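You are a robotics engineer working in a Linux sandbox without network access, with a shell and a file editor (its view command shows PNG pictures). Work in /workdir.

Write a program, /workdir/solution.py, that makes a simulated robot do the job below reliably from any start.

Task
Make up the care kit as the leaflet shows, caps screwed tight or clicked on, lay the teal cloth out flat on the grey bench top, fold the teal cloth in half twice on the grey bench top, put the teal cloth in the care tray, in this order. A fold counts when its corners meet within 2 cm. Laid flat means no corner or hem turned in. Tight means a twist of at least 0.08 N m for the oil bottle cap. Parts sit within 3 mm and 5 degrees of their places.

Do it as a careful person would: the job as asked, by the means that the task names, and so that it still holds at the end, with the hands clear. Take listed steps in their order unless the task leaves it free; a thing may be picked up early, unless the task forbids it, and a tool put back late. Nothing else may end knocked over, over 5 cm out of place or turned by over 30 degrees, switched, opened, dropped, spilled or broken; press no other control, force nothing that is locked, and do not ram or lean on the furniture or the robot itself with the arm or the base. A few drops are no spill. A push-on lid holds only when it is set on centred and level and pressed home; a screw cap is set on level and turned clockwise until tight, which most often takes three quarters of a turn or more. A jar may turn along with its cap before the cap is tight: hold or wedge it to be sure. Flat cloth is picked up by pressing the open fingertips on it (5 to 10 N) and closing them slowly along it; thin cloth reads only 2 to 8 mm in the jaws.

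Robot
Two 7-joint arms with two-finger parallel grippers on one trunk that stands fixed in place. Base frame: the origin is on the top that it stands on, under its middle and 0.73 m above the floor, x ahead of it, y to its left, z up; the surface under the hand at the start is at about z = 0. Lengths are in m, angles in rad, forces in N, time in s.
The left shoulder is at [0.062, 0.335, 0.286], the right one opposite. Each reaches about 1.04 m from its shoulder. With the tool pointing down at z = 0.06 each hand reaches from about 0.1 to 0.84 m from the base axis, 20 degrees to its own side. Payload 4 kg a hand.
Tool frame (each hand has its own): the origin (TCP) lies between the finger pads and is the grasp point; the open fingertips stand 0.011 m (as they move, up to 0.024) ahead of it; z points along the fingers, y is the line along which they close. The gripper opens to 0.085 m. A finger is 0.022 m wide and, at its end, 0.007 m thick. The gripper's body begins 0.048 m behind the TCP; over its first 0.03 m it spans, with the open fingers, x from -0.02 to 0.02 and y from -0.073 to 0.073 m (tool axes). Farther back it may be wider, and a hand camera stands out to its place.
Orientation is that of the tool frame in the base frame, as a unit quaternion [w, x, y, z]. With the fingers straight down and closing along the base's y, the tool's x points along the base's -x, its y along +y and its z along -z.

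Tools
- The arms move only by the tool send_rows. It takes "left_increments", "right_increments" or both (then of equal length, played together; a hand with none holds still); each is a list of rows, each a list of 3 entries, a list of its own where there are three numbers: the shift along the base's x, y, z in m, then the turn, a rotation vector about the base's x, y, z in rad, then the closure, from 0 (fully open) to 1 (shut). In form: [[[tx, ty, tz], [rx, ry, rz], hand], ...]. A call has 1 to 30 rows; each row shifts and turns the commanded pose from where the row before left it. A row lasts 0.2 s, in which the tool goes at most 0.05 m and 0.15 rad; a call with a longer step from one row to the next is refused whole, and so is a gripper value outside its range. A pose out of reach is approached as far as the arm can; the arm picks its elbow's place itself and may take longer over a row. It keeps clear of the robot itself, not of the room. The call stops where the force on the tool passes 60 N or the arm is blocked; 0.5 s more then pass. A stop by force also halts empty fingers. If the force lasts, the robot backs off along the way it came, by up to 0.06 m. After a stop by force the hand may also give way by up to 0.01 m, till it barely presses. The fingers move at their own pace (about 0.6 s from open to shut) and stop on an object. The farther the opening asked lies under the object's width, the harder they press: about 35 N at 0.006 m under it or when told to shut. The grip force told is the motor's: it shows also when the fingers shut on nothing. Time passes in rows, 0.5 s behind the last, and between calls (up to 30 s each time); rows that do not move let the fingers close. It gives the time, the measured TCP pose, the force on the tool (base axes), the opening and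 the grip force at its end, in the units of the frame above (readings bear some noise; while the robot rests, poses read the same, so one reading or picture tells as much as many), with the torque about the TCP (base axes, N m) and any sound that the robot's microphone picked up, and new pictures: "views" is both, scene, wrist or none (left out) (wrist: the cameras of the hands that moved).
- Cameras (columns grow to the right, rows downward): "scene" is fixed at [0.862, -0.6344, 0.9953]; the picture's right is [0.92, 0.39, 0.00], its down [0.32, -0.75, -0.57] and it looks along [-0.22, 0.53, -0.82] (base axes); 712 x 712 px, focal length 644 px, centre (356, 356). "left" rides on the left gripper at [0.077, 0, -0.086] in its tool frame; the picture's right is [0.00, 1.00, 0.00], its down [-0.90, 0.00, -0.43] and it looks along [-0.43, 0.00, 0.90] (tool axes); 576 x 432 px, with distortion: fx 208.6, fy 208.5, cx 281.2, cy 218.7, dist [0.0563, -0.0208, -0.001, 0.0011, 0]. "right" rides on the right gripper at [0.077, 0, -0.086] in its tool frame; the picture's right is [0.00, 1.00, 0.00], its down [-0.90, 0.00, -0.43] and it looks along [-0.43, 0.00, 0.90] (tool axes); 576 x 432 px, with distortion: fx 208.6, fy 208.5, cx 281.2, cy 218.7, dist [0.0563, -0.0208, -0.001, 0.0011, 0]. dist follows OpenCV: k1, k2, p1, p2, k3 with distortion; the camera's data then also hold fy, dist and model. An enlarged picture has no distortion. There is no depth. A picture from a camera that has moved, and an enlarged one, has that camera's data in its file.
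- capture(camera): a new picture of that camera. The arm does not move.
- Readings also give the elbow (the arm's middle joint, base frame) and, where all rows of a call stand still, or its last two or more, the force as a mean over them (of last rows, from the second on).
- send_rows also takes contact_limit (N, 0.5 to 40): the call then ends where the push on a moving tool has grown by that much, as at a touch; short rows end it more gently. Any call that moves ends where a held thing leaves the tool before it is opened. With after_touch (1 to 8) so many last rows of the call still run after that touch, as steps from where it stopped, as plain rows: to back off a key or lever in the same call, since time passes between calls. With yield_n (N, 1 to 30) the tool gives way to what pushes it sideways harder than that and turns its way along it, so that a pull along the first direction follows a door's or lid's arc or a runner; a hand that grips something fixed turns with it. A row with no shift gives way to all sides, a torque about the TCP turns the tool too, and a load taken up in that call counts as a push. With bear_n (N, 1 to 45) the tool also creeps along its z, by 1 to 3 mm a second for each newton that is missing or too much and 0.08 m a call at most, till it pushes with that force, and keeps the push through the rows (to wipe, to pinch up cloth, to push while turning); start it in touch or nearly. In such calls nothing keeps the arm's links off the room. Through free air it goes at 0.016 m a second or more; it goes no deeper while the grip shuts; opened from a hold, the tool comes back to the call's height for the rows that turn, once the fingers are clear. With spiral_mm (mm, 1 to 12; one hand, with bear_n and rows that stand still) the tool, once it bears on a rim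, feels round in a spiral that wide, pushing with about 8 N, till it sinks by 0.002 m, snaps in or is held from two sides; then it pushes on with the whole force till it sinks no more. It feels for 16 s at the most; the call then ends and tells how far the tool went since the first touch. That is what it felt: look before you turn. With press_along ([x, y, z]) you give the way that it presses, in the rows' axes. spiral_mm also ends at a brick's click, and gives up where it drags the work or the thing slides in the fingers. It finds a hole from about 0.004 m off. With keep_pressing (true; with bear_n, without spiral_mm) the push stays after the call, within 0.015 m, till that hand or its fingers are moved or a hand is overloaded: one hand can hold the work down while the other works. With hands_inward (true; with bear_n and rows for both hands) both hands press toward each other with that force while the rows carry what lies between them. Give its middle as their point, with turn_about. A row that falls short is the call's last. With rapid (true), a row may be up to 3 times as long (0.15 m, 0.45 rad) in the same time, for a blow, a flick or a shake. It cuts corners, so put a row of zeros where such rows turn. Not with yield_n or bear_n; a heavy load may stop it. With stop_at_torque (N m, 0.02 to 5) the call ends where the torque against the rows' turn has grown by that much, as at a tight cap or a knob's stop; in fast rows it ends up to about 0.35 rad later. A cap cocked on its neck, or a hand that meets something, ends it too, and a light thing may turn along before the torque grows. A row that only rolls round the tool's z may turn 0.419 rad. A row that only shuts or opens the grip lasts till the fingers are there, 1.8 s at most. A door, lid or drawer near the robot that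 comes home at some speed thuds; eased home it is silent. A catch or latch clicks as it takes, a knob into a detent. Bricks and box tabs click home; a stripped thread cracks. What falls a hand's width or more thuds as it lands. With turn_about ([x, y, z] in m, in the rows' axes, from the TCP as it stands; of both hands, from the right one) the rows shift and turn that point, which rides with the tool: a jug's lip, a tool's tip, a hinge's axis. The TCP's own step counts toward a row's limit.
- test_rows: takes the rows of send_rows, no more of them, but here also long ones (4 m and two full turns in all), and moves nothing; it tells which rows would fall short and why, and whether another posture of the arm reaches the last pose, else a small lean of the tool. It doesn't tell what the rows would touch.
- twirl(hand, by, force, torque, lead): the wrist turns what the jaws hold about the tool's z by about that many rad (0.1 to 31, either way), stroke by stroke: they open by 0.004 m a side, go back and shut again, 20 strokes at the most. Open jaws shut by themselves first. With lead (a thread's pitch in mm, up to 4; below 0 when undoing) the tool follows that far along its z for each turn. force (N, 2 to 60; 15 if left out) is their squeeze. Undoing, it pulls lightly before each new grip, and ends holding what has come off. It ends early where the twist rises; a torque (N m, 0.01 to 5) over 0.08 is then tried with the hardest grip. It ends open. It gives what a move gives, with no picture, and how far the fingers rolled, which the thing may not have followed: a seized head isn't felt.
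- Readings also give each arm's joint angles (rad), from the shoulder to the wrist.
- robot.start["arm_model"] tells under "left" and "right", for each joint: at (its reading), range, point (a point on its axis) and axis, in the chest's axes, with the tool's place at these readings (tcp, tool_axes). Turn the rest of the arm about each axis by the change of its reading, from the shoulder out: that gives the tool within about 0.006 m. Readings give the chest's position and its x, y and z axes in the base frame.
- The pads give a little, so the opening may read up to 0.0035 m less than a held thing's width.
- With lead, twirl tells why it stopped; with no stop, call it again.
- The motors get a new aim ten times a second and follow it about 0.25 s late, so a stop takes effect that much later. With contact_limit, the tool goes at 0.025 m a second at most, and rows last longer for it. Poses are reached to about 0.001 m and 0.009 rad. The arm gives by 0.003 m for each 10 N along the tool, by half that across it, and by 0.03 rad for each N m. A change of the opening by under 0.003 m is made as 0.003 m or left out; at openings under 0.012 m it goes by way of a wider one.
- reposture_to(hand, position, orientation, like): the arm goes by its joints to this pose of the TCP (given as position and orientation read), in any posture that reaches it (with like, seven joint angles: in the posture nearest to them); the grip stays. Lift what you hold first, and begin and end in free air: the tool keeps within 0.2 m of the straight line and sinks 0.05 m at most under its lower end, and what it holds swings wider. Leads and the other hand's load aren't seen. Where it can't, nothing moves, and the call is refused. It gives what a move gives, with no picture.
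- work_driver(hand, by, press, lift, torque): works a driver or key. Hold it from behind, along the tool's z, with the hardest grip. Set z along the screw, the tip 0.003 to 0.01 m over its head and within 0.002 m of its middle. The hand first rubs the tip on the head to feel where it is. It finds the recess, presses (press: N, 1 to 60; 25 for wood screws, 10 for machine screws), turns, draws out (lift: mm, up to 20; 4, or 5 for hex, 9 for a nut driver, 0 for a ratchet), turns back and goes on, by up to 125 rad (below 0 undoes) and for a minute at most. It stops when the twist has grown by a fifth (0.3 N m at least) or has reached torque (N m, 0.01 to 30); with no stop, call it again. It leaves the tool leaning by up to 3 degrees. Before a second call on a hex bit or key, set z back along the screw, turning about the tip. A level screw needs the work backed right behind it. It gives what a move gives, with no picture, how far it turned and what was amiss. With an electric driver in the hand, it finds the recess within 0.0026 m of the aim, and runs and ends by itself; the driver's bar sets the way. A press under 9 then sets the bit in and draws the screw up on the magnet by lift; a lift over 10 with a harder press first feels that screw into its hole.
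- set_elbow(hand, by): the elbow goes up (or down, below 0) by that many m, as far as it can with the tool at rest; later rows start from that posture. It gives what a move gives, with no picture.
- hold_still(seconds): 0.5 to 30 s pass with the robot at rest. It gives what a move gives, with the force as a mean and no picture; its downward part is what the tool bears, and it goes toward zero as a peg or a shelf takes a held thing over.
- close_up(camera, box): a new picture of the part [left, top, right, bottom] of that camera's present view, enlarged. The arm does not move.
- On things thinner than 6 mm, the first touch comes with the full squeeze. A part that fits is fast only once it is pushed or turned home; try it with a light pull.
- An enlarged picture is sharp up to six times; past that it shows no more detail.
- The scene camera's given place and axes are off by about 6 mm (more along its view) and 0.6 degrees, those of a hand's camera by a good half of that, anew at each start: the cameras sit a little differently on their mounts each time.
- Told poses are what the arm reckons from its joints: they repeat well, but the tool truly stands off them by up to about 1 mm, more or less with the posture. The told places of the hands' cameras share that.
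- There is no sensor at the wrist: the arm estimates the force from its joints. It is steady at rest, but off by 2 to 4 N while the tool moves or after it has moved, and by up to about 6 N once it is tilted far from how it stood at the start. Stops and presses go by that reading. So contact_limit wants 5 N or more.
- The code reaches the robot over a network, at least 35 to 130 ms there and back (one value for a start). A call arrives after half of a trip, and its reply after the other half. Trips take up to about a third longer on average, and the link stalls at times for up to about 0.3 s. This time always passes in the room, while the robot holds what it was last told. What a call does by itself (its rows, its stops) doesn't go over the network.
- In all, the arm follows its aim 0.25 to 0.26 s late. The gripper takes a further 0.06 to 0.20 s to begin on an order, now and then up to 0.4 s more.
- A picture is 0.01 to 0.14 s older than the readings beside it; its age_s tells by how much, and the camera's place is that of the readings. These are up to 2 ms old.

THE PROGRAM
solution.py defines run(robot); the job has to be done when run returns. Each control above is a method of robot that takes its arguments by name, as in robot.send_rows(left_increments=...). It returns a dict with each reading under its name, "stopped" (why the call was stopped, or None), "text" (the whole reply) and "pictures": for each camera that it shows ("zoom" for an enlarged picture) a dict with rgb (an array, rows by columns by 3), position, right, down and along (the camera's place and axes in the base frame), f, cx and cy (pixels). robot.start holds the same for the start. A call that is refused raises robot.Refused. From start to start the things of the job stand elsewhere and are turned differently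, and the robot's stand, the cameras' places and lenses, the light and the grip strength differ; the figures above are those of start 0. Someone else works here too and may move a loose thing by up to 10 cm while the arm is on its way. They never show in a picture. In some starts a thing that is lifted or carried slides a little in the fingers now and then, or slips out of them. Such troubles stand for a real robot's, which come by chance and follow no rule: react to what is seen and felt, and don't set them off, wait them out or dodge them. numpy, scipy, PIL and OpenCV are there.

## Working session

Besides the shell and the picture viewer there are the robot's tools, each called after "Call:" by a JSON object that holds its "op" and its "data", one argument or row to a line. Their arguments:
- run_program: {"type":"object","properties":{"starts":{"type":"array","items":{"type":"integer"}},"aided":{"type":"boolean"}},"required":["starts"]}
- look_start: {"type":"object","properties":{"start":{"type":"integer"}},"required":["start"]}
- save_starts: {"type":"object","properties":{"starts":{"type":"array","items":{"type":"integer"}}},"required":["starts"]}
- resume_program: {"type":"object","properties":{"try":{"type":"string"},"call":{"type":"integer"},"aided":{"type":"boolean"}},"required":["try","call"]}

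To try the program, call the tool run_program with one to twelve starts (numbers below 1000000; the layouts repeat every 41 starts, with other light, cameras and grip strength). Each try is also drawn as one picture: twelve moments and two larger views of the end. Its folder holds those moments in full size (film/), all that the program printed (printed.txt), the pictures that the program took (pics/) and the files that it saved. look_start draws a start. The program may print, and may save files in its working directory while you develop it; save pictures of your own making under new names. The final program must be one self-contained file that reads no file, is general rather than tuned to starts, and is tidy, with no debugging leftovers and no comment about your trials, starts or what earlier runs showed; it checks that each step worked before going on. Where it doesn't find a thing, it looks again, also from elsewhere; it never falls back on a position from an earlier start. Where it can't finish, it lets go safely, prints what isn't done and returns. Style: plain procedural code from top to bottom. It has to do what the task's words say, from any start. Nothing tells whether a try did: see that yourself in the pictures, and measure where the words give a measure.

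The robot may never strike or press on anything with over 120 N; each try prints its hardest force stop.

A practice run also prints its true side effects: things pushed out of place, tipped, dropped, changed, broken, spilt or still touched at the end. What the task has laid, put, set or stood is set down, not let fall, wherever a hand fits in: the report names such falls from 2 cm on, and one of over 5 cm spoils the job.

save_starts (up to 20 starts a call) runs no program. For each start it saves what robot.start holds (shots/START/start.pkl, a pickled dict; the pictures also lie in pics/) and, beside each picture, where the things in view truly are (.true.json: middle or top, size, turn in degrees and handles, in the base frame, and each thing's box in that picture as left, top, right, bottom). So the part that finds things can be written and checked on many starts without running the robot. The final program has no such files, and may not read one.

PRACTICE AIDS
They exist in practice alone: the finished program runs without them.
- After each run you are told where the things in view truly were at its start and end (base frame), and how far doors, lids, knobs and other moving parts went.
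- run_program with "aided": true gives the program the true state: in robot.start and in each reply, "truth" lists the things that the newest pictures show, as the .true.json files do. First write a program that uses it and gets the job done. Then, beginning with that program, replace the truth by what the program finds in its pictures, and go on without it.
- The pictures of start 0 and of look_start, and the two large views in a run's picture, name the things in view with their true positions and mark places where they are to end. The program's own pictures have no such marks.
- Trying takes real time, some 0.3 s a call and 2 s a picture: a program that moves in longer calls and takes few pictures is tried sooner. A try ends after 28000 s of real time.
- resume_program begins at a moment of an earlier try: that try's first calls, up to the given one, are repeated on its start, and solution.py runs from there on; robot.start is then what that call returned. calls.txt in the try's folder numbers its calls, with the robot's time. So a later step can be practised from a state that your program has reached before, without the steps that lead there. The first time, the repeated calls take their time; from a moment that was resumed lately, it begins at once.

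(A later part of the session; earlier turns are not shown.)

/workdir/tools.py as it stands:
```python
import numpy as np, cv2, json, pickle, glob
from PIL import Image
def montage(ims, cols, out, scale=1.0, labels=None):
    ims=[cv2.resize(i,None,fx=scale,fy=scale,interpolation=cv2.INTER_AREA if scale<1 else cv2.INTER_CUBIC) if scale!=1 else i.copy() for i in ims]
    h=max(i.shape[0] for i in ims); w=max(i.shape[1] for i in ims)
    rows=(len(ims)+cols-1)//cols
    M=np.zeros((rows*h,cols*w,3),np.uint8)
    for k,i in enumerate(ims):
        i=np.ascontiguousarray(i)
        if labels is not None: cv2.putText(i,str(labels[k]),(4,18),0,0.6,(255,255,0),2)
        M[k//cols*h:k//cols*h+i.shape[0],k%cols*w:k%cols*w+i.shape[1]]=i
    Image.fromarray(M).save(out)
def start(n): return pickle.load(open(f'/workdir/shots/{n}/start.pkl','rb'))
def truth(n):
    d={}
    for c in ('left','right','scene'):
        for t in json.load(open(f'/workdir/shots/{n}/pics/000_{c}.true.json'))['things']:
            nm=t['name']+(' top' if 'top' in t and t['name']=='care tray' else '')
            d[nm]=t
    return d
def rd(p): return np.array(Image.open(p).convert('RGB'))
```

```bash
cd /workdir && cat src/c_cloth.py
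```

```text
# ---------------------------------------------------------------- seeing the cloth

CLOTH = 0.293


def free_middle():
    """The middle of the bench between the leaflet, the front edge and the tray."""
    c, R = S["tray"]
    return vec(0.548, min(-0.03, (c + np.vstack(TRAY_PIECES) @ R.T)[:, 1].min() - 0.19), 0)


def outline(v, centre, z):
    """The cloth's outline, counterclockwise with a point every millimetre."""
    mask, _ = plan_view(v, centre, 0.45, z, image=tinted(v, "cloth"))
    mask = cv2.morphologyEx((mask > 0.5).astype(np.uint8), cv2.MORPH_CLOSE, np.ones((5, 5), np.uint8))
    contours, _ = cv2.findContours(mask, cv2.RETR_EXTERNAL, cv2.CHAIN_APPROX_NONE)
    if not contours or max(map(cv2.contourArea, contours)) < 3000:
        return None
    P = (max(contours, key=cv2.contourArea)[:, 0, ::-1] + 0.5) * 0.001 - 0.45 + centre[:2]
    P = ndimage.gaussian_filter1d(P if spread(P) > 0 else P[::-1], 1.2, axis=0, mode="wrap")
    way = np.r_[0, np.cumsum(np.linalg.norm(np.roll(P, -1, 0) - P, axis=1))]
    steps = np.arange(0, way[-1], 0.001)
    S["dbg"] = v
    return np.column_stack([np.interp(steps, way[:-1], P[:, 0]), np.interp(steps, way[:-1], P[:, 1]), 0 * steps])


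def spread(P):
    """The share of the open cloth's area that an outline encloses."""
    return float(np.sum(P[:, 0] * np.roll(P[:, 1], -1) - P[:, 1] * np.roll(P[:, 0], -1))) / 2 / CLOTH ** 2


def part_hands():
    """Takes each hand to its own side, one at a time; by the joints where the straight way is barred."""
    for h in ("right", "left", "right"):
        if not done(go(h, vec(0.45, 0.45 * SIDE_OF[h], 0.33), down(-np.pi))):
            by_joints(h)


def look_at_cloth(centre=None, z=0.003):
    """The outline from above; looks again from elsewhere while the cloth is not wholly in view."""
    centre = free_middle() if centre is None else centre
    for shift in (0.25, -0.15, 0.4, 0):
        p = hand_for_eye("left", at(centre + 0.05 * EX, 0.43), down(-np.pi))
        legs = ({h: (at(S[h]["p"], max(S[h]["p"][2], 0.2)), None, OPEN) for h in HANDS},
                {"left": (p, leaned("left", p, down(-np.pi), span=0.7)), "right": (vec(0.42, -0.45, 0.28), down(-np.pi))})
        if not done(move(*legs)):
            part_hands()
            move(legs[1])
        v = snap("left", centre, 0.29, 0.0)
        P = outline(v, centre, z)
        if P is not None and in_picture(v, project(v, P), 6).all():
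            return P
        centre = free_middle() + shift * EY if P is None else P.mean(0)
    raise Failed("the cloth was not found")


def turning(P, reach):
    before, after = P - np.roll(P, reach, 0), np.roll(P, -reach, 0) - P
    return np.arctan2(np.cross(before, after)[:, 2], (before * after).sum(1))


def vertices(P):
    turn = turning(P, 10) + turning(P, 22)
    return np.flatnonzero((turn == ndimage.maximum_filter1d(turn, 31, mode="wrap")) & (turn > 1.1))


def inward(P, i):
    return unit(unit(P[i - 40] - P[i]) + unit(P[(i + 40) % len(P)] - P[i]))


def four_sides(P):
    """Fits four straight sides to an outline. Gives their corners, counterclockwise, and how far it strays from them."""
    u = heading(np.radians(cv2.minAreaRect((P[:, :2] * 1000).astype(np.float32))[2]))
    w = np.cross(EZ, u)
    ends = [int(np.argmax(P @ d)) for d in (u + w, w - u, -u - w, u - w)]
    normals, offsets = [], []
    for i, j in zip(ends, ends[1:] + ends[:1]):
        side = P[(i + np.arange((j - i) % len(P) + 2)) % len(P), :2]
        dx, dy, x, y = cv2.fitLine((1000 * side).astype(np.float32), cv2.DIST_L1, 0, 0.01, 0.01)[:, 0]
        normal = vec(dy, -dx) * np.sign(vec(dx, dy) @ (side[-1] - side[0]))
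        normals.append(normal)
        offsets.append(normal @ vec(x, y) / 1000)
    normals, offsets = np.array(normals), np.array(offsets)
    K = np.array([at(np.linalg.lstsq(normals[[k - 1, k]], offsets[[k - 1, k]], rcond=None)[0], 0) for k in range(4)])
    return K, float(abs((P[:, :2] @ normals.T - offsets).max(1)).max())


def sides_of(K):
    return np.linalg.norm(np.roll(K, -1, 0) - K, axis=1)


def lies_flat(P, slack):
    """Whether the outline has the open cloth's sides and corners, but for so much."""
    K, stray = four_sides(P)
    cut = np.linalg.norm(P[:, None] - K, axis=2).min(0)
    trace("FLAT", slack, spread(P), sides_of(K), cut, stray)
    return sides_of(K).min() > CLOTH - 0.004 - slack and cut.max() < 0.75 * slack and stray < 0.003 + 0.5 * slack


def hems(P, trailing):
    """Pairs of the outline's vertices, the likeliest ends of a hem first: sharp, square, a hem apart and trailing."""
    found, corners = [], vertices(P)
    sharp, skew = np.minimum(turning(P, 8), 1.4), abs(turning(P, 20) - 1.5)
    behind = ((P @ trailing).max() - P @ trailing) / np.ptp(P @ trailing)
    for i, j in itertools.permutations(corners, 2):
        run = (i + np.arange((j - i) % len(P) + 1)) % len(P)
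        if 0.13 < norm(P[j] - P[i]) < CLOTH + 0.015 and len(run) < 420:
            bulge = np.ptp(P[run] @ np.cross(EZ, unit(P[j] - P[i])))
            passed = sum(max(0, sharp[k] - 0.8) for k in corners if k in run[1:-1])
            score = 1.9 * sharp[[i, j]].min() - 0.8 * skew[[i, j]].sum() - 1.4 * behind[[i, j]].min() - 17 * bulge
            found.append((score - 0.01 * abs(len(run) - 1000 * CLOTH) - 0.4 * passed, i, j))
    return [(i, j) for score, i, j in sorted(found, reverse=True) if score > -1.5]


def well_on(P, p, step, closing, bite):
    """Steps on from p till both fingertips stand on the cloth; gives that place and the line to close along."""
    contour = (1000 * P[:, :2]).astype(np.float32)

    def depth(q):
        fingers = [1000 * (q + side * closing * (bite / 2 + 0.0035))[:2] for side in (-1, 1)]
        return min(7, *(cv2.pointPolygonTest(contour, tuple(finger), True) for finger in fingers))
    return max((p + t * step for t in np.arange(0, 0.055, 0.001)), key=depth), closing


# ---------------------------------------------------------------- handling the cloth

HOLD = 0.002


def tips(h):
    return S[h]["p"] + reach_of_tips(S[h]["gap"]) * S[h]["R"][:, 2]


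def holds(h):
    return S[h]["squeeze"] > 1.5 and S[h]["gap"] < 0.02


def yaw_range(h, p):
    """The yaws that the last wrist joint allows at p, with some room."""
    middle = bearing(p - shoulder(h)) - np.pi * SIDE_OF[h]
    return middle - 2.72, middle + 2.72


def tips_at(h, p, yaw, gap=HOLD, splay=0 * EZ, level=True):
    """The pose with the fingertips' lowest edge at p; level keeps both fingers at one height."""
    R = down(np.clip(yaw, *yaw_range(h, p)))
    R = leaned(h, p + 0.02 * EZ, rot(R[:, 1] * (splay @ R[:, 1])) @ R, R[:, 1] if level else None, 0.675)
    return p + EZ * 0.011 * abs(R[2, 0]) - reach_of_tips(gap) * R[:, 2], R, gap


def easy_yaw(h, p, closing, turn=0.0, later=None, outward=0 * EZ):
    """Of the two yaws that close the fingers along a line, the one that suits the wrist now and after a turn."""
    def cost(yaw):
        over = [abs(a - np.clip(a, *yaw_range(h, q))) for a, q in ((yaw, p), (yaw + turn, p if later is None else later))]
        return 2 * over[0] + over[1] + heading(yaw) @ outward
    return min(bearing(closing) + np.pi * np.arange(-3.5, 4), key=cost)


def fits(poses):
    """Whether hands in these poses are over the bench, in reach and clear of the things and of each other."""
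    points = [p + 0.005 * EZ + hand_points(gap) @ R.T for p, R, gap in poses.values()]
    if len(points) == 2 and np.linalg.norm(points[0][:, None] - points[1], axis=2).min() < 0.02:
        return False
    if max(hand[:12, 0].max() for hand in points) > 0.74:
        return False
    return room(np.vstack(points), ["bench"]) > 0.006 and all(arm_span(h, p, R) < 0.695 for h, (p, R, _) in poses.items())


def arms_apart(poses):
    """How far, seen from above, either wrist keeps from the other arm."""
    wrists = {h: p - 0.31 * R[:, 2] for h, (p, R, _) in poses.items()}
    return min(np.linalg.norm((np.linspace(shoulder(h), wrists[h], 40) - wrists[other])[:, :2], axis=1).min()
               for h, other in (HANDS, HANDS[::-1]))


def way_onto(poses):
    """Legs that turn the hands while they are high and well apart, and then set them down."""
    return [{h: (p + vec(0, 0.08 * SIDE_OF[h], 0.17), R, gap) for h, (p, R, gap) in poses.items()},
            {h: (p + 0.07 * EZ, R, gap) for h, (p, R, gap) in poses.items()}, poses]


def lift_off(hands):
    move({h: (S[h]["p"] + 0.08 * EZ,) for h in hands}, {h: (S[h]["p"] + vec(0, 0.05 * SIDE_OF[h], 0.19),) for h in hands})


def unpinch(shifts, gap):
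    """Opens the fingers while they press and shift, so that they smooth the pleats out, and lifts off."""
    move({**{h: () for h in shifts}, "rows": 2},
         {**{h: (S[h]["p"] + shift, None, gap) for h, shift in shifts.items()}, "rows": round(gap / 0.011), "ease": True}, bear_n=5)
    lift_off(shifts)


def pinch(poses, force=7):
    """Presses the open fingers on the cloth, shuts them by steps and tries a small lift; lets go unless each hand holds."""
    if not done(move(*way_onto(poses))):
        return False
    bite = max(gap for _, _, gap in poses.values())
    still = {h: () for h in poses}
    move({**still, "rows": 3}, {**{h: (None, None, 0.016) for h in poses}, "rows": round(bite / 0.012 - 1.3), "ease": True},
         {**{h: (None, None, HOLD) for h in poses}, "rows": 3}, bear_n=force)
    for _ in range(2):
        if any(S[h]["gap"] > 0.0045 and S[h]["squeeze"] < 15 for h in poses):
            move({**still, "rows": 3}, bear_n=force)
    pressed = {h: (S[h]["p"] + 0.002 * EZ,) for h in poses}
    move({h: (S[h]["p"] + 0.014 * EZ,) for h in poses}, {"rows": 1})
    trace("GAPS", [S[h]["gap"] for h in poses], [S[h]["squeeze"] for h in poses], bite, force)
    if all(map(holds, poses)):
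        return True
    move(pressed)
    unpinch({h: 0 * EZ for h in poses}, bite)
    return False


def abreast(stroke, middle, share=1.0, speed=0.18, slack=0.0):
    """A leg that brings the two pinches either side of middle, with a share of the stroke's turn made."""
    leg, turn = {"speed": speed}, share * stroke["turn"]
    for h, side in SIDE_OF.items():
        out = side * heading(stroke["line"] + turn)
        leg[h] = tips_at(h, middle + out * (stroke["span"] - slack) / 2, stroke["yaws"][h] + turn, HOLD,
                         np.cross(EZ, out) * stroke["splay"], share == 0 or middle[2] < 0.03 and stroke["level"])
    return leg


def plan_stroke(holds_on, goals, bite, level=False, z=0.003):
    """Plans to pinch the cloth with both hands and lay it down elsewhere, the pinched edge leading.

    holds_on: choices of two grips, each a point and the line to close along, and of the side that is to lead.
    goals: choices of the way to lay it and where the pinches are to end.
    """
    strokes = []
    for (grips, outer), order, (way, end) in itertools.product(holds_on, (1, -1), goals):
        ends, closings = zip(*grips[::order])
        line, span = np.pi / 2 + wrap(bearing(ends[0] - ends[1]) - np.pi / 2), norm(ends[0] - ends[1])
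        outer = heading(line + np.pi / 2) * np.sign(outer @ heading(line + np.pi / 2))
        turn = wrap(bearing(way) - bearing(outer))
        if max(abs(line - np.pi / 2), abs(line + turn - np.pi / 2)) > 2.05:
            continue
        stroke = dict(line=line, turn=turn, span=span, way=way, end=end, start=(ends[0] + ends[1]) / 2, level=level, bite=bite,
                      splay=0.09 * (span < 0.17), yaws={}, poses={}, closings=dict(zip(HANDS, closings)))
        for h, p, closing in zip(HANDS, ends, closings):
            out = SIDE_OF[h] * heading(line)
            yaw = easy_yaw(h, p, closing, turn, end + rot(EZ * turn) @ out * span / 2, out * (4 if stroke["splay"] else 0.1))
            stroke["yaws"][h] = yaw
            stroke["poses"][h] = tips_at(h, p + z * EZ, yaw, bite, np.cross(EZ, out) * stroke["splay"])
        lean = max(np.arccos(-R[2, 2]) for _, R, _ in stroke["poses"].values())
        apart = arms_apart(stroke["poses"])
        if lean < 0.45 and apart > 0.095 and fits(stroke["poses"]):
            strokes.append((abs(turn) + 4 * lean + 0.5 * abs(line + turn - np.pi / 2) + 20 * max(0, 0.15 - apart), stroke))
    for cost, stroke in sorted(strokes, key=lambda s: s[0]):
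        if reachable(*way_onto(stroke["poses"]), abreast(stroke, at(stroke["start"], 0.15), 0), abreast(stroke, stroke["end"] + 0.05 * EZ)):
            trace("STROKE", cost, np.degrees([stroke["line"], stroke["turn"], *stroke["yaws"].values()]).round(), stroke["span"], stroke["way"])
            return stroke
    trace("NOSTROKE", len(strokes))
    return None


def pull_taut(stroke, limit):
    """Draws the hands slowly apart, up to a span or till the cloth is taut, and leaves it just so."""
    for _ in range(4):
        span = norm(tips("left") - tips("right"))
        if span > limit - 0.004 or not all(map(holds, HANDS)):
            break
        before = S["right"]["force"][1] - S["left"]["force"][1]
        rows = int((limit - span) / 0.004) + 1
        move({**{h: (S[h]["p"] + side * EY * (limit - span) / 2,) for h, side in SIDE_OF.items()}, "rows": rows}, contact_limit=3.5)
        if S["right"]["force"][1] - S["left"]["force"][1] > max(before + 2, 3):
            span = norm(tips("left") - tips("right")) - 0.008
            break
    trace("SPAN", stroke["span"], limit, span, S["left"]["force"], S["right"]["force"])
    stroke["span"] = span


def put_down(stroke, back):
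    """Ends a stroke that went wrong, where it began or where it was to end, with both hands empty."""
    trace("PUTDOWN", back)
    high = max(tips(h)[2] for h in HANDS)
    legs = [abreast(stroke, at(stroke["start"], z), 0) for z in (high, 0.012)]
    for _ in range(3):
        if done(move(*legs if back or high < 0.17 and norm(tips("left") + tips("right") - 2 * at(stroke["start"], high)) < 0.03
                     else [abreast(stroke, stroke["end"] + 0.012 * EZ)])):
            break
    move({**{h: (None, None, stroke["bite"]) for h in HANDS}})
    lift_off(HANDS)


def lift_and_lay(stroke, length, limit=0.0, run_up=0.056, over=0.0, slack=0.0):
    """Lifts and lays what is pinched, with so much cloth hanging under the fingers; tells whether both still hold."""
    start, way, end = stroke["start"], stroke["way"], stroke["end"]
    top = max(over, end[2]) + length + 0.026
    midway = at(end - way * (length + run_up) * 0.55, top)
    legs = [abreast(stroke, at(start, z), 0, 0.15) for z in (0.03, min(top, 0.15))]
    legs += [abreast(stroke, at(start + t * (midway - start), top), t) for t in (0.33, 0.67, 1)]
    if done(move(*legs)) and all(map(holds, HANDS)):
        if limit > stroke["span"]:
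            pull_taut(stroke, limit)
        first = end - way * (length + run_up) + EZ * (length + 0.026)
        if done(move(abreast(stroke, first, speed=0.12), {"rows": 4})) and all(map(holds, HANDS)):
            snap("scene", at(first, length / 2), length / 2 + 0.1)
            path = ((length - 0.03 + run_up / 2, length - 0.029, 0.24, 0), (0.045 + run_up / 7, 0.042, 0.18, 0),
                    (0.013, 0.012, 0.14, 0), (0, 0, 0.05, slack))
            if done(move(*[abreast(stroke, end - back * way + z * EZ, 1, speed, give) for back, z, speed, give in path])):
                return True
    put_down(stroke, over > 0)
    return False


def ease_off(way, bite):
    """Opens the fingers from a fold, tips its ridge forward and lifts off."""
    move({h: (None, None, 0.6 * bite) for h in HANDS},
         {**{h: (S[h]["p"] + (0.8 * bite - 0.008) * way + 0.004 * EZ,) for h in HANDS}, "speed": 0.05})
    lift_off(HANDS)


# ---------------------------------------------------------------- opening, folding and stowing the cloth

def smooth_out(P):
    """Presses on opposite corners and draws them apart, as long as a diagonal is short."""
    for _ in range(3):
        K = four_sides(P)[0]
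        pairs = [sorted(K[[k, k + 2]], key=lambda p: -p[1]) for k in (0, 1)]
        outs = [unit(a - b) for a, b in pairs]
        out = min(outs, key=lambda d: np.ptp(P @ d))
        short = CLOTH * 2 ** 0.5 - np.ptp(P @ out)
        if short < 0.009 or not lies_flat(P, 0.036):
            break
        ends = {h: P[np.argmax(P @ out * side)] for h, side in SIDE_OF.items()}
        poses = {h: tips_at(h, p - 0.02 * SIDE_OF[h] * out + 0.003 * EZ, easy_yaw(h, p, out), 0.0) for h, p in ends.items()}
        trace("SMOOTH", short)
        if not fits(poses) or not reachable(*way_onto(poses)) or not done(move(*way_onto(poses))):
            break
        move({"left": (), "right": (), "rows": 2},
             {**{h: (S[h]["p"] + side * out * (min(short, 0.03) / 2 + 0.003),) for h, side in SIDE_OF.items()}, "speed": 0.025}, bear_n=5)
        lift_off(HANDS)
        P = look_at_cloth()
        show(P, [], "smoothed")
    return P


def by_one_hand(P, attempt):
    """Hangs the cloth from one of the points that stick out farthest and draws it out; gives the way that it trails."""
    points = sorted(vertices(P), key=lambda k: -norm(P[k] - P.mean(0)) + 0.3 * P[k, 1] + 0.03 * np.sin(attempt * k))
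    for k, h in itertools.product([*points, *range(0, len(P), 50)], HANDS[::-1]):
        p, closing = well_on(P, P[k], inward(P, k), inward(P, k), 0.052)
        poses = {h: tips_at(h, p + 0.003 * EZ, easy_yaw(h, p, closing), 0.052)}
        if fits(poses):
            break
    else:
        raise Failed("there is no way to take the cloth")
    show(P, [p], "one")
    if h == "right":
        go("left", vec(0.45, 0.47, 0.3))
    if pinch(poses):
        middle, yaw = free_middle() - 0.02 * EX, yaw_of(S[h]["R"])
        yaw = easy_yaw(h, p, S[h]["R"][:, 1], outward=-9 * heading(yaw))
        first, last = (0.17, -0.24) if h == "right" else (-0.2, 0.12)
        move({h: (at(S[h]["p"], 0.25),), "speed": 0.18},
             {h: tips_at(h, middle + vec(0, first, 0.38), yaw, level=False), "speed": 0.18},
             {h: tips_at(h, middle + vec(0, last, 0.015), yaw, level=False), "speed": 0.18})
        go(h, gap=0.04)
        lift_off([h])
    return -SIDE_OF[h] * EY


def by_the_ends(P, trailing):
    """Grips on the far ends of a heap. One keeps well beside the corner there, so that the two flaps hang unequal."""
    few = np.arange(0, len(P), 4)
    far = np.linalg.norm(P[few, None] - P[few], axis=2)
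    i, j = sorted(few[list(np.unravel_index(np.argmax(far), far.shape))], key=lambda k: P[k] @ trailing)
    tip = np.argmax(turning(P, 8) * (np.linalg.norm(P - P[j], axis=1) < 0.08))
    beside = np.argmax(np.linalg.norm(P - P[i], axis=1) * (np.linalg.norm(P - P[tip], axis=1) > 0.07))
    head = well_on(P, P[i], inward(P, i), -inward(P, i), 0.052)
    for k in (beside, j) if turning(P, 8)[tip] > 0.95 else (j,):
        along = unit(P[(k + 20) % len(P)] - P[k - 20])
        into = np.cross(EZ, along)
        for closing in (along, -into) if turning(P, 20)[k] < 0.8 else (-into, along):
            grips = [head, well_on(P, P[k] + 0.015 * into, into, closing, 0.052)]
            yield [(grips, side * np.cross(P[k] - P[i], EZ)) for side in (1, -1)]


def by_a_hem(P, trailing, bite, skip):
    """Grips on the ends of the likeliest hems, closing along the hem or, where the hands need the room, across it."""
    pairs = hems(P, trailing)[:4]
    for i, j in pairs[skip % max(len(pairs), 1):] + pairs[:skip % max(len(pairs), 1)]:
        u = unit(P[j] - P[i])
        w = np.cross(EZ, u)
        ends = [(well_on(P, P[k] + 0.015 * w, d, -d, bite), well_on(P, P[k] + 0.015 * d, w, -w, bite)) for k, d in ((i, u), (j, -u))]
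        for grips in itertools.product(*ends):
            yield [(grips, -w)]


def open_cloth():
    """Lifts and lays the cloth by its likeliest hem till it lies flat; gives its outline then."""
    middle, trailing, heaped, best, stale, misses = free_middle(), EY, True, 0.0, 0, 0
    for attempt in range(S.get("tries", 24)):
        P = look_at_cloth()
        if lies_flat(P, 0.036):
            show(P, [], "near")
            P = smooth_out(P)
            if lies_flat(P, 0.008 + 0.0015 * min(stale, 4)):
                return P
        area = spread(P)
        if not misses:
            best, stale = (area, 0) if area > best + 0.06 else (best, stale + 1)
        heaped = heaped and area < 0.45 or area < 0.25
        bite = 0.052 if heaped else 0.04 + 0.006 * min(misses, 2)
        choices = by_the_ends(P, trailing) if heaped else by_a_hem(P, trailing, bite, misses // 2 + stale // 2)
        goals = [(way, middle + (0.133 - 0.035 * heaped) * way - 0.04 * heaped * EY + 0.004 * EZ) for way in (EX, -EX)]
        strokes = (plan_stroke(choice, goals, bite, True) for choice in choices)
        stroke = None if stale > 1 and area < 0.68 or misses > 3 else next(filter(None, strokes), None)
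        if not stroke:
            trailing, heaped, best, stale, misses = by_one_hand(P, attempt), True, 0.0, 0, 0
            continue
        show(P, [p for p, _, _ in stroke["poses"].values()], "ends" if heaped else "hem")
        if not pinch(stroke["poses"]):
            misses += 1
            continue
        along = sum(abs(d @ heading(stroke["line"])) for d in stroke["closings"].values())
        limit = CLOTH - 0.03 - along * (bite - 0.005) if area > 0.7 else 0.3
        stroke["span"] = max(min(0.155, stroke["span"]), min(stroke["span"] - 0.3 * along * bite, limit))
        if lift_and_lay(stroke, 0.262, limit, slack=0.01):
            unpinch({h: rot(EZ * stroke["turn"]) @ d * (bite / 2 + 0.007) for h, d in stroke["closings"].items()}, bite)
            trailing = -stroke["way"]
        heaped, misses = False, 0
    raise Failed("the cloth would not lie flat")


def fold(P, goals, bites, force):
    """Pinches an oblong at both ends of the line that halves its longer sides, and lays it down doubled."""
    for bite in bites:
        K = four_sides(P)[0]
        holds_on = []
        for k in (0, 1):
            if sides_of(K)[k] > 0.8 * CLOTH:
                a, b = (K[k] + K[k + 1]) / 2, (K[k + 2] + K[k - 1]) / 2
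                along = np.cross(EZ, unit(a - b))
                holds_on += [([(a - 0.018 * unit(a - b), along), (b + 0.018 * unit(a - b), along)], side * along) for side in (1, -1)]
        stroke = plan_stroke(holds_on, goals, bite, z=0.005)
        if not stroke:
            return False
        show(P, [p for p, _, _ in stroke["poses"].values()], "fold %.3f" % bite)
        if pinch(stroke["poses"], force):
            if not lift_and_lay(stroke, (CLOTH - bite) / 2 + 0.002):
                return False
            ease_off(stroke["way"], bite)
            return True
        P = look_at_cloth()
    return False


def stow(P, outer, kind):
    """Pinches the folded cloth near its last fold and lays it into the tray's compartment."""
    K = four_sides(P)[0]
    k = np.argmax((K + np.roll(K, 1, 0)) @ outer)
    along = unit(K[k] - K[k - 1])
    outer = np.cross(along, EZ)
    bite, depth = ((0.064, 0.048), (0.054, 0.043))[kind]
    grips = [(K[k] - 0.018 * along - depth * outer, outer), (K[k - 1] + 0.018 * along - depth * outer, outer)]
    c, R = S["tray"]
    length = CLOTH / 2 - depth - bite / 2 + 0.002
    stroke = plan_stroke([(grips, outer)], [(-R[:, 1], c + R @ vec(0, 0.043 - length, 0.017))], bite, z=0.009)
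    if not stroke:
        return False
    show(P, [p for p, _ in grips], "stow %d" % kind)
    if not pinch(stroke["poses"], 10) or not lift_and_lay(stroke, length + 0.005, run_up=0.024, over=0.04 + 0.085 * (R[1, 1] < -0.4)):
        return False
    snap("scene", at(stroke["end"], 0.02), 0.1)
    unpinch({h: stroke["way"] * 0.04 for h in HANDS}, 0.078)
    return True
```

```bash
cd /workdir && cat mock.py && cat mockc.py && cat exp/c8.py && cat build.sh
```

```text
import sys,os,pickle,glob,numpy as np,runpy
from scipy.spatial.transform import Rotation as Ro
from tools import *
class Mock:
    class Refused(Exception): pass
    def __init__(s,n,pics):
        s.start=start(n); s.r={k:v for k,v in s.start.items() if k not in('pictures','arm_model')}; s.pics=pics; s.k=0; s.r['text']='chest axes\n'
    def send_rows(s,left_increments=None,right_increments=None,**o):
        for h,rows in (('left',left_increments),('right',right_increments)):
            if not rows: continue
            assert len(rows)<=30
            p=np.array(s.r[h+'_position']); w,x,y,z=s.r[h+'_orientation']; R=Ro.from_quat([x,y,z,w])
            for t,r,g in rows:
                assert np.linalg.norm(t)<=0.0501*(3 if o.get('rapid') else 1) and np.linalg.norm(r)<=0.1501*3,(t,r)
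                p=p+t; R=Ro.from_rotvec(r)*R
            x,y,z,w=R.as_quat(); s.r[h+'_position']=p.tolist(); s.r[h+'_orientation']=[w,x,y,z]; s.r[h+'_finger_gap']=max(0.0019,0.085*(1-g))
        s.r['clock']+=1; s.r['stopped']=None
        return dict(s.r)
    def capture(s,camera): return dict(s.r)
    def test_rows(s,**o): return {'text':'every row is in reach','stopped':None}
    def close_up(s,camera,box):
        f=s.pics[s.k%len(s.pics)]; s.k+=camera!='scene'; v=pickle.load(open(f,'rb'))
        pic=dict(rgb=rd(f[:-3]+'png'),position=v['told_p'],right=v['told_R'][:,0],down=v['told_R'][:,1],along=v['told_R'][:,2],f=v['f'],cx=v['cx'],cy=v['cy'])
        return dict(s.r,pictures={'zoom':pic})
if __name__=='__main__':
    pics=[os.path.abspath(f) for f in sys.argv[1:]]
    os.makedirs('tmp/mock',exist_ok=True); os.system('rm -f tmp/mock/*'); os.chdir('tmp/mock')
    runpy.run_path('/workdir/solution.py')['run'](Mock(9,pics))
import sys,os,glob,numpy as np,time
from mock import *
src=open('/workdir/solution.py').read()
os.makedirs('tmp/mock',exist_ok=True); os.system('rm -f tmp/mock/*'); os.chdir('tmp/mock')
G={}; exec(compile(src,'solution.py','exec'),G)
S=G['S']; vec=G['vec']
pics=[f for f in sorted(glob.glob('/workdir/runs/013_start9/v*.pkl')) if pickle.load(open(f,'rb'))['camera']!='scene']
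robot=Mock(9,pics); G['dev_begin'](robot)
S['tray']=(vec(0.54,0.29,0),G['rot'](vec(0,0,float(sys.argv[1]) if len(sys.argv)>1 else 1.6)))
S['things']={n:G['seat_of'](n) for n in G['NAMES']}
S['left']['white']=np.array([120,120,120.])
v=G['snap']('left',vec(.5,0,0),.3,0.0); G['set_white']([v]); robot.k=0
S['tries']=6; S['sid']=int(sys.argv[2])
t=time.time()
try: G['open_cloth']()
except G['Failed'] as e: print(e)
def rect(c,a,b,yaw):
    K=[c+G['rot'](vec(0,0,yaw))@vec(x*a/2,y*b/2,0) for x,y in((1,1),(-1,1),(-1,-1),(1,-1))]
    return np.vstack([np.linspace(p,q,int(np.linalg.norm(q-p)*1000),endpoint=False) for p,q in zip(K,K[1:]+K[:1])])
m=G['free_middle'](); EX,EY,EZ=np.eye(3); heading=G['heading']
P=rect(m,.293,.293,0.05); G['smooth_out'](P)
print(G['fold'](P,[(heading(a),m+0.03*EY+0.058*heading(a)+0.007*EZ) for a in (np.pi/2+0.1,-np.pi/2+0.1,np.pi/2-0.1,-np.pi/2-0.1)],[(.04,7)],.001))
P=rect(m+.03*EY,.293,.148,0.05)
way=EX*np.sign(-S['tray'][1][:,1]@vec(1,0.3,0))
print(G['fold'](P,[(way,m+0.03*EY+0.058*way+0.01*EZ)],[(.084,7)],.001))
P=rect(m+.03*EY,.148,.148,0.05)
print(G['stow'](P,way,0),G['stow'](P,way,1)); print(time.time()-t)
def run(robot):
    dev_begin(robot); S['tries']=10
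    try:
        ready_arms(); calibrate_left()
        S['things']={n:seat_of(n) for n in NAMES}
        m=free_middle()
        for round in range(1):
            P=open_cloth()
            if not fold(P,[(heading(a),m+0.03*EY+0.058*heading(a)+0.007*EZ) for a in (np.pi/2+0.1,-np.pi/2+0.1,np.pi/2-0.1,-np.pi/2-0.1)],(0.04,0.052),7): continue
            P=look_at_cloth(); log('SIDES',four_sides(P)[1],sides_of(four_sides(P)[0])); snap('left',P.mean(0),0.19,0.0)
            way=EX*np.sign(-S['tray'][1][:,1]@vec(1,0.3,0))
            if not fold(P,[(way,m+0.03*EY+0.04*way+0.01*EZ)],((0.058,0.07,0.084)[S['sid']%3],0.084),10): continue
            P=look_at_cloth(); log('SIDES',four_sides(P)[1],sides_of(four_sides(P)[0])); snap('left',P.mean(0),0.12,0.0)
            if not stow(P,way,S['sid']%2): continue
            P=look_at_cloth(S['tray'][0]-0.035*S['tray'][1][:,1],0.01); show(P,[],'end'); snap('left',P.mean(0),0.12,0.0)
            return
        show(look_at_cloth(),[],'failed')
    except Failed as e:
        log('FAILED',e); print('FAILED',e); show(look_at_cloth(),[],'failed')
#!/bin/bash
cd /workdir; cat src/*.py "$@" > solution.py; python3 -c "import ast;ast.parse(open('solution.py').read())"; wc -l solution.py; date
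```

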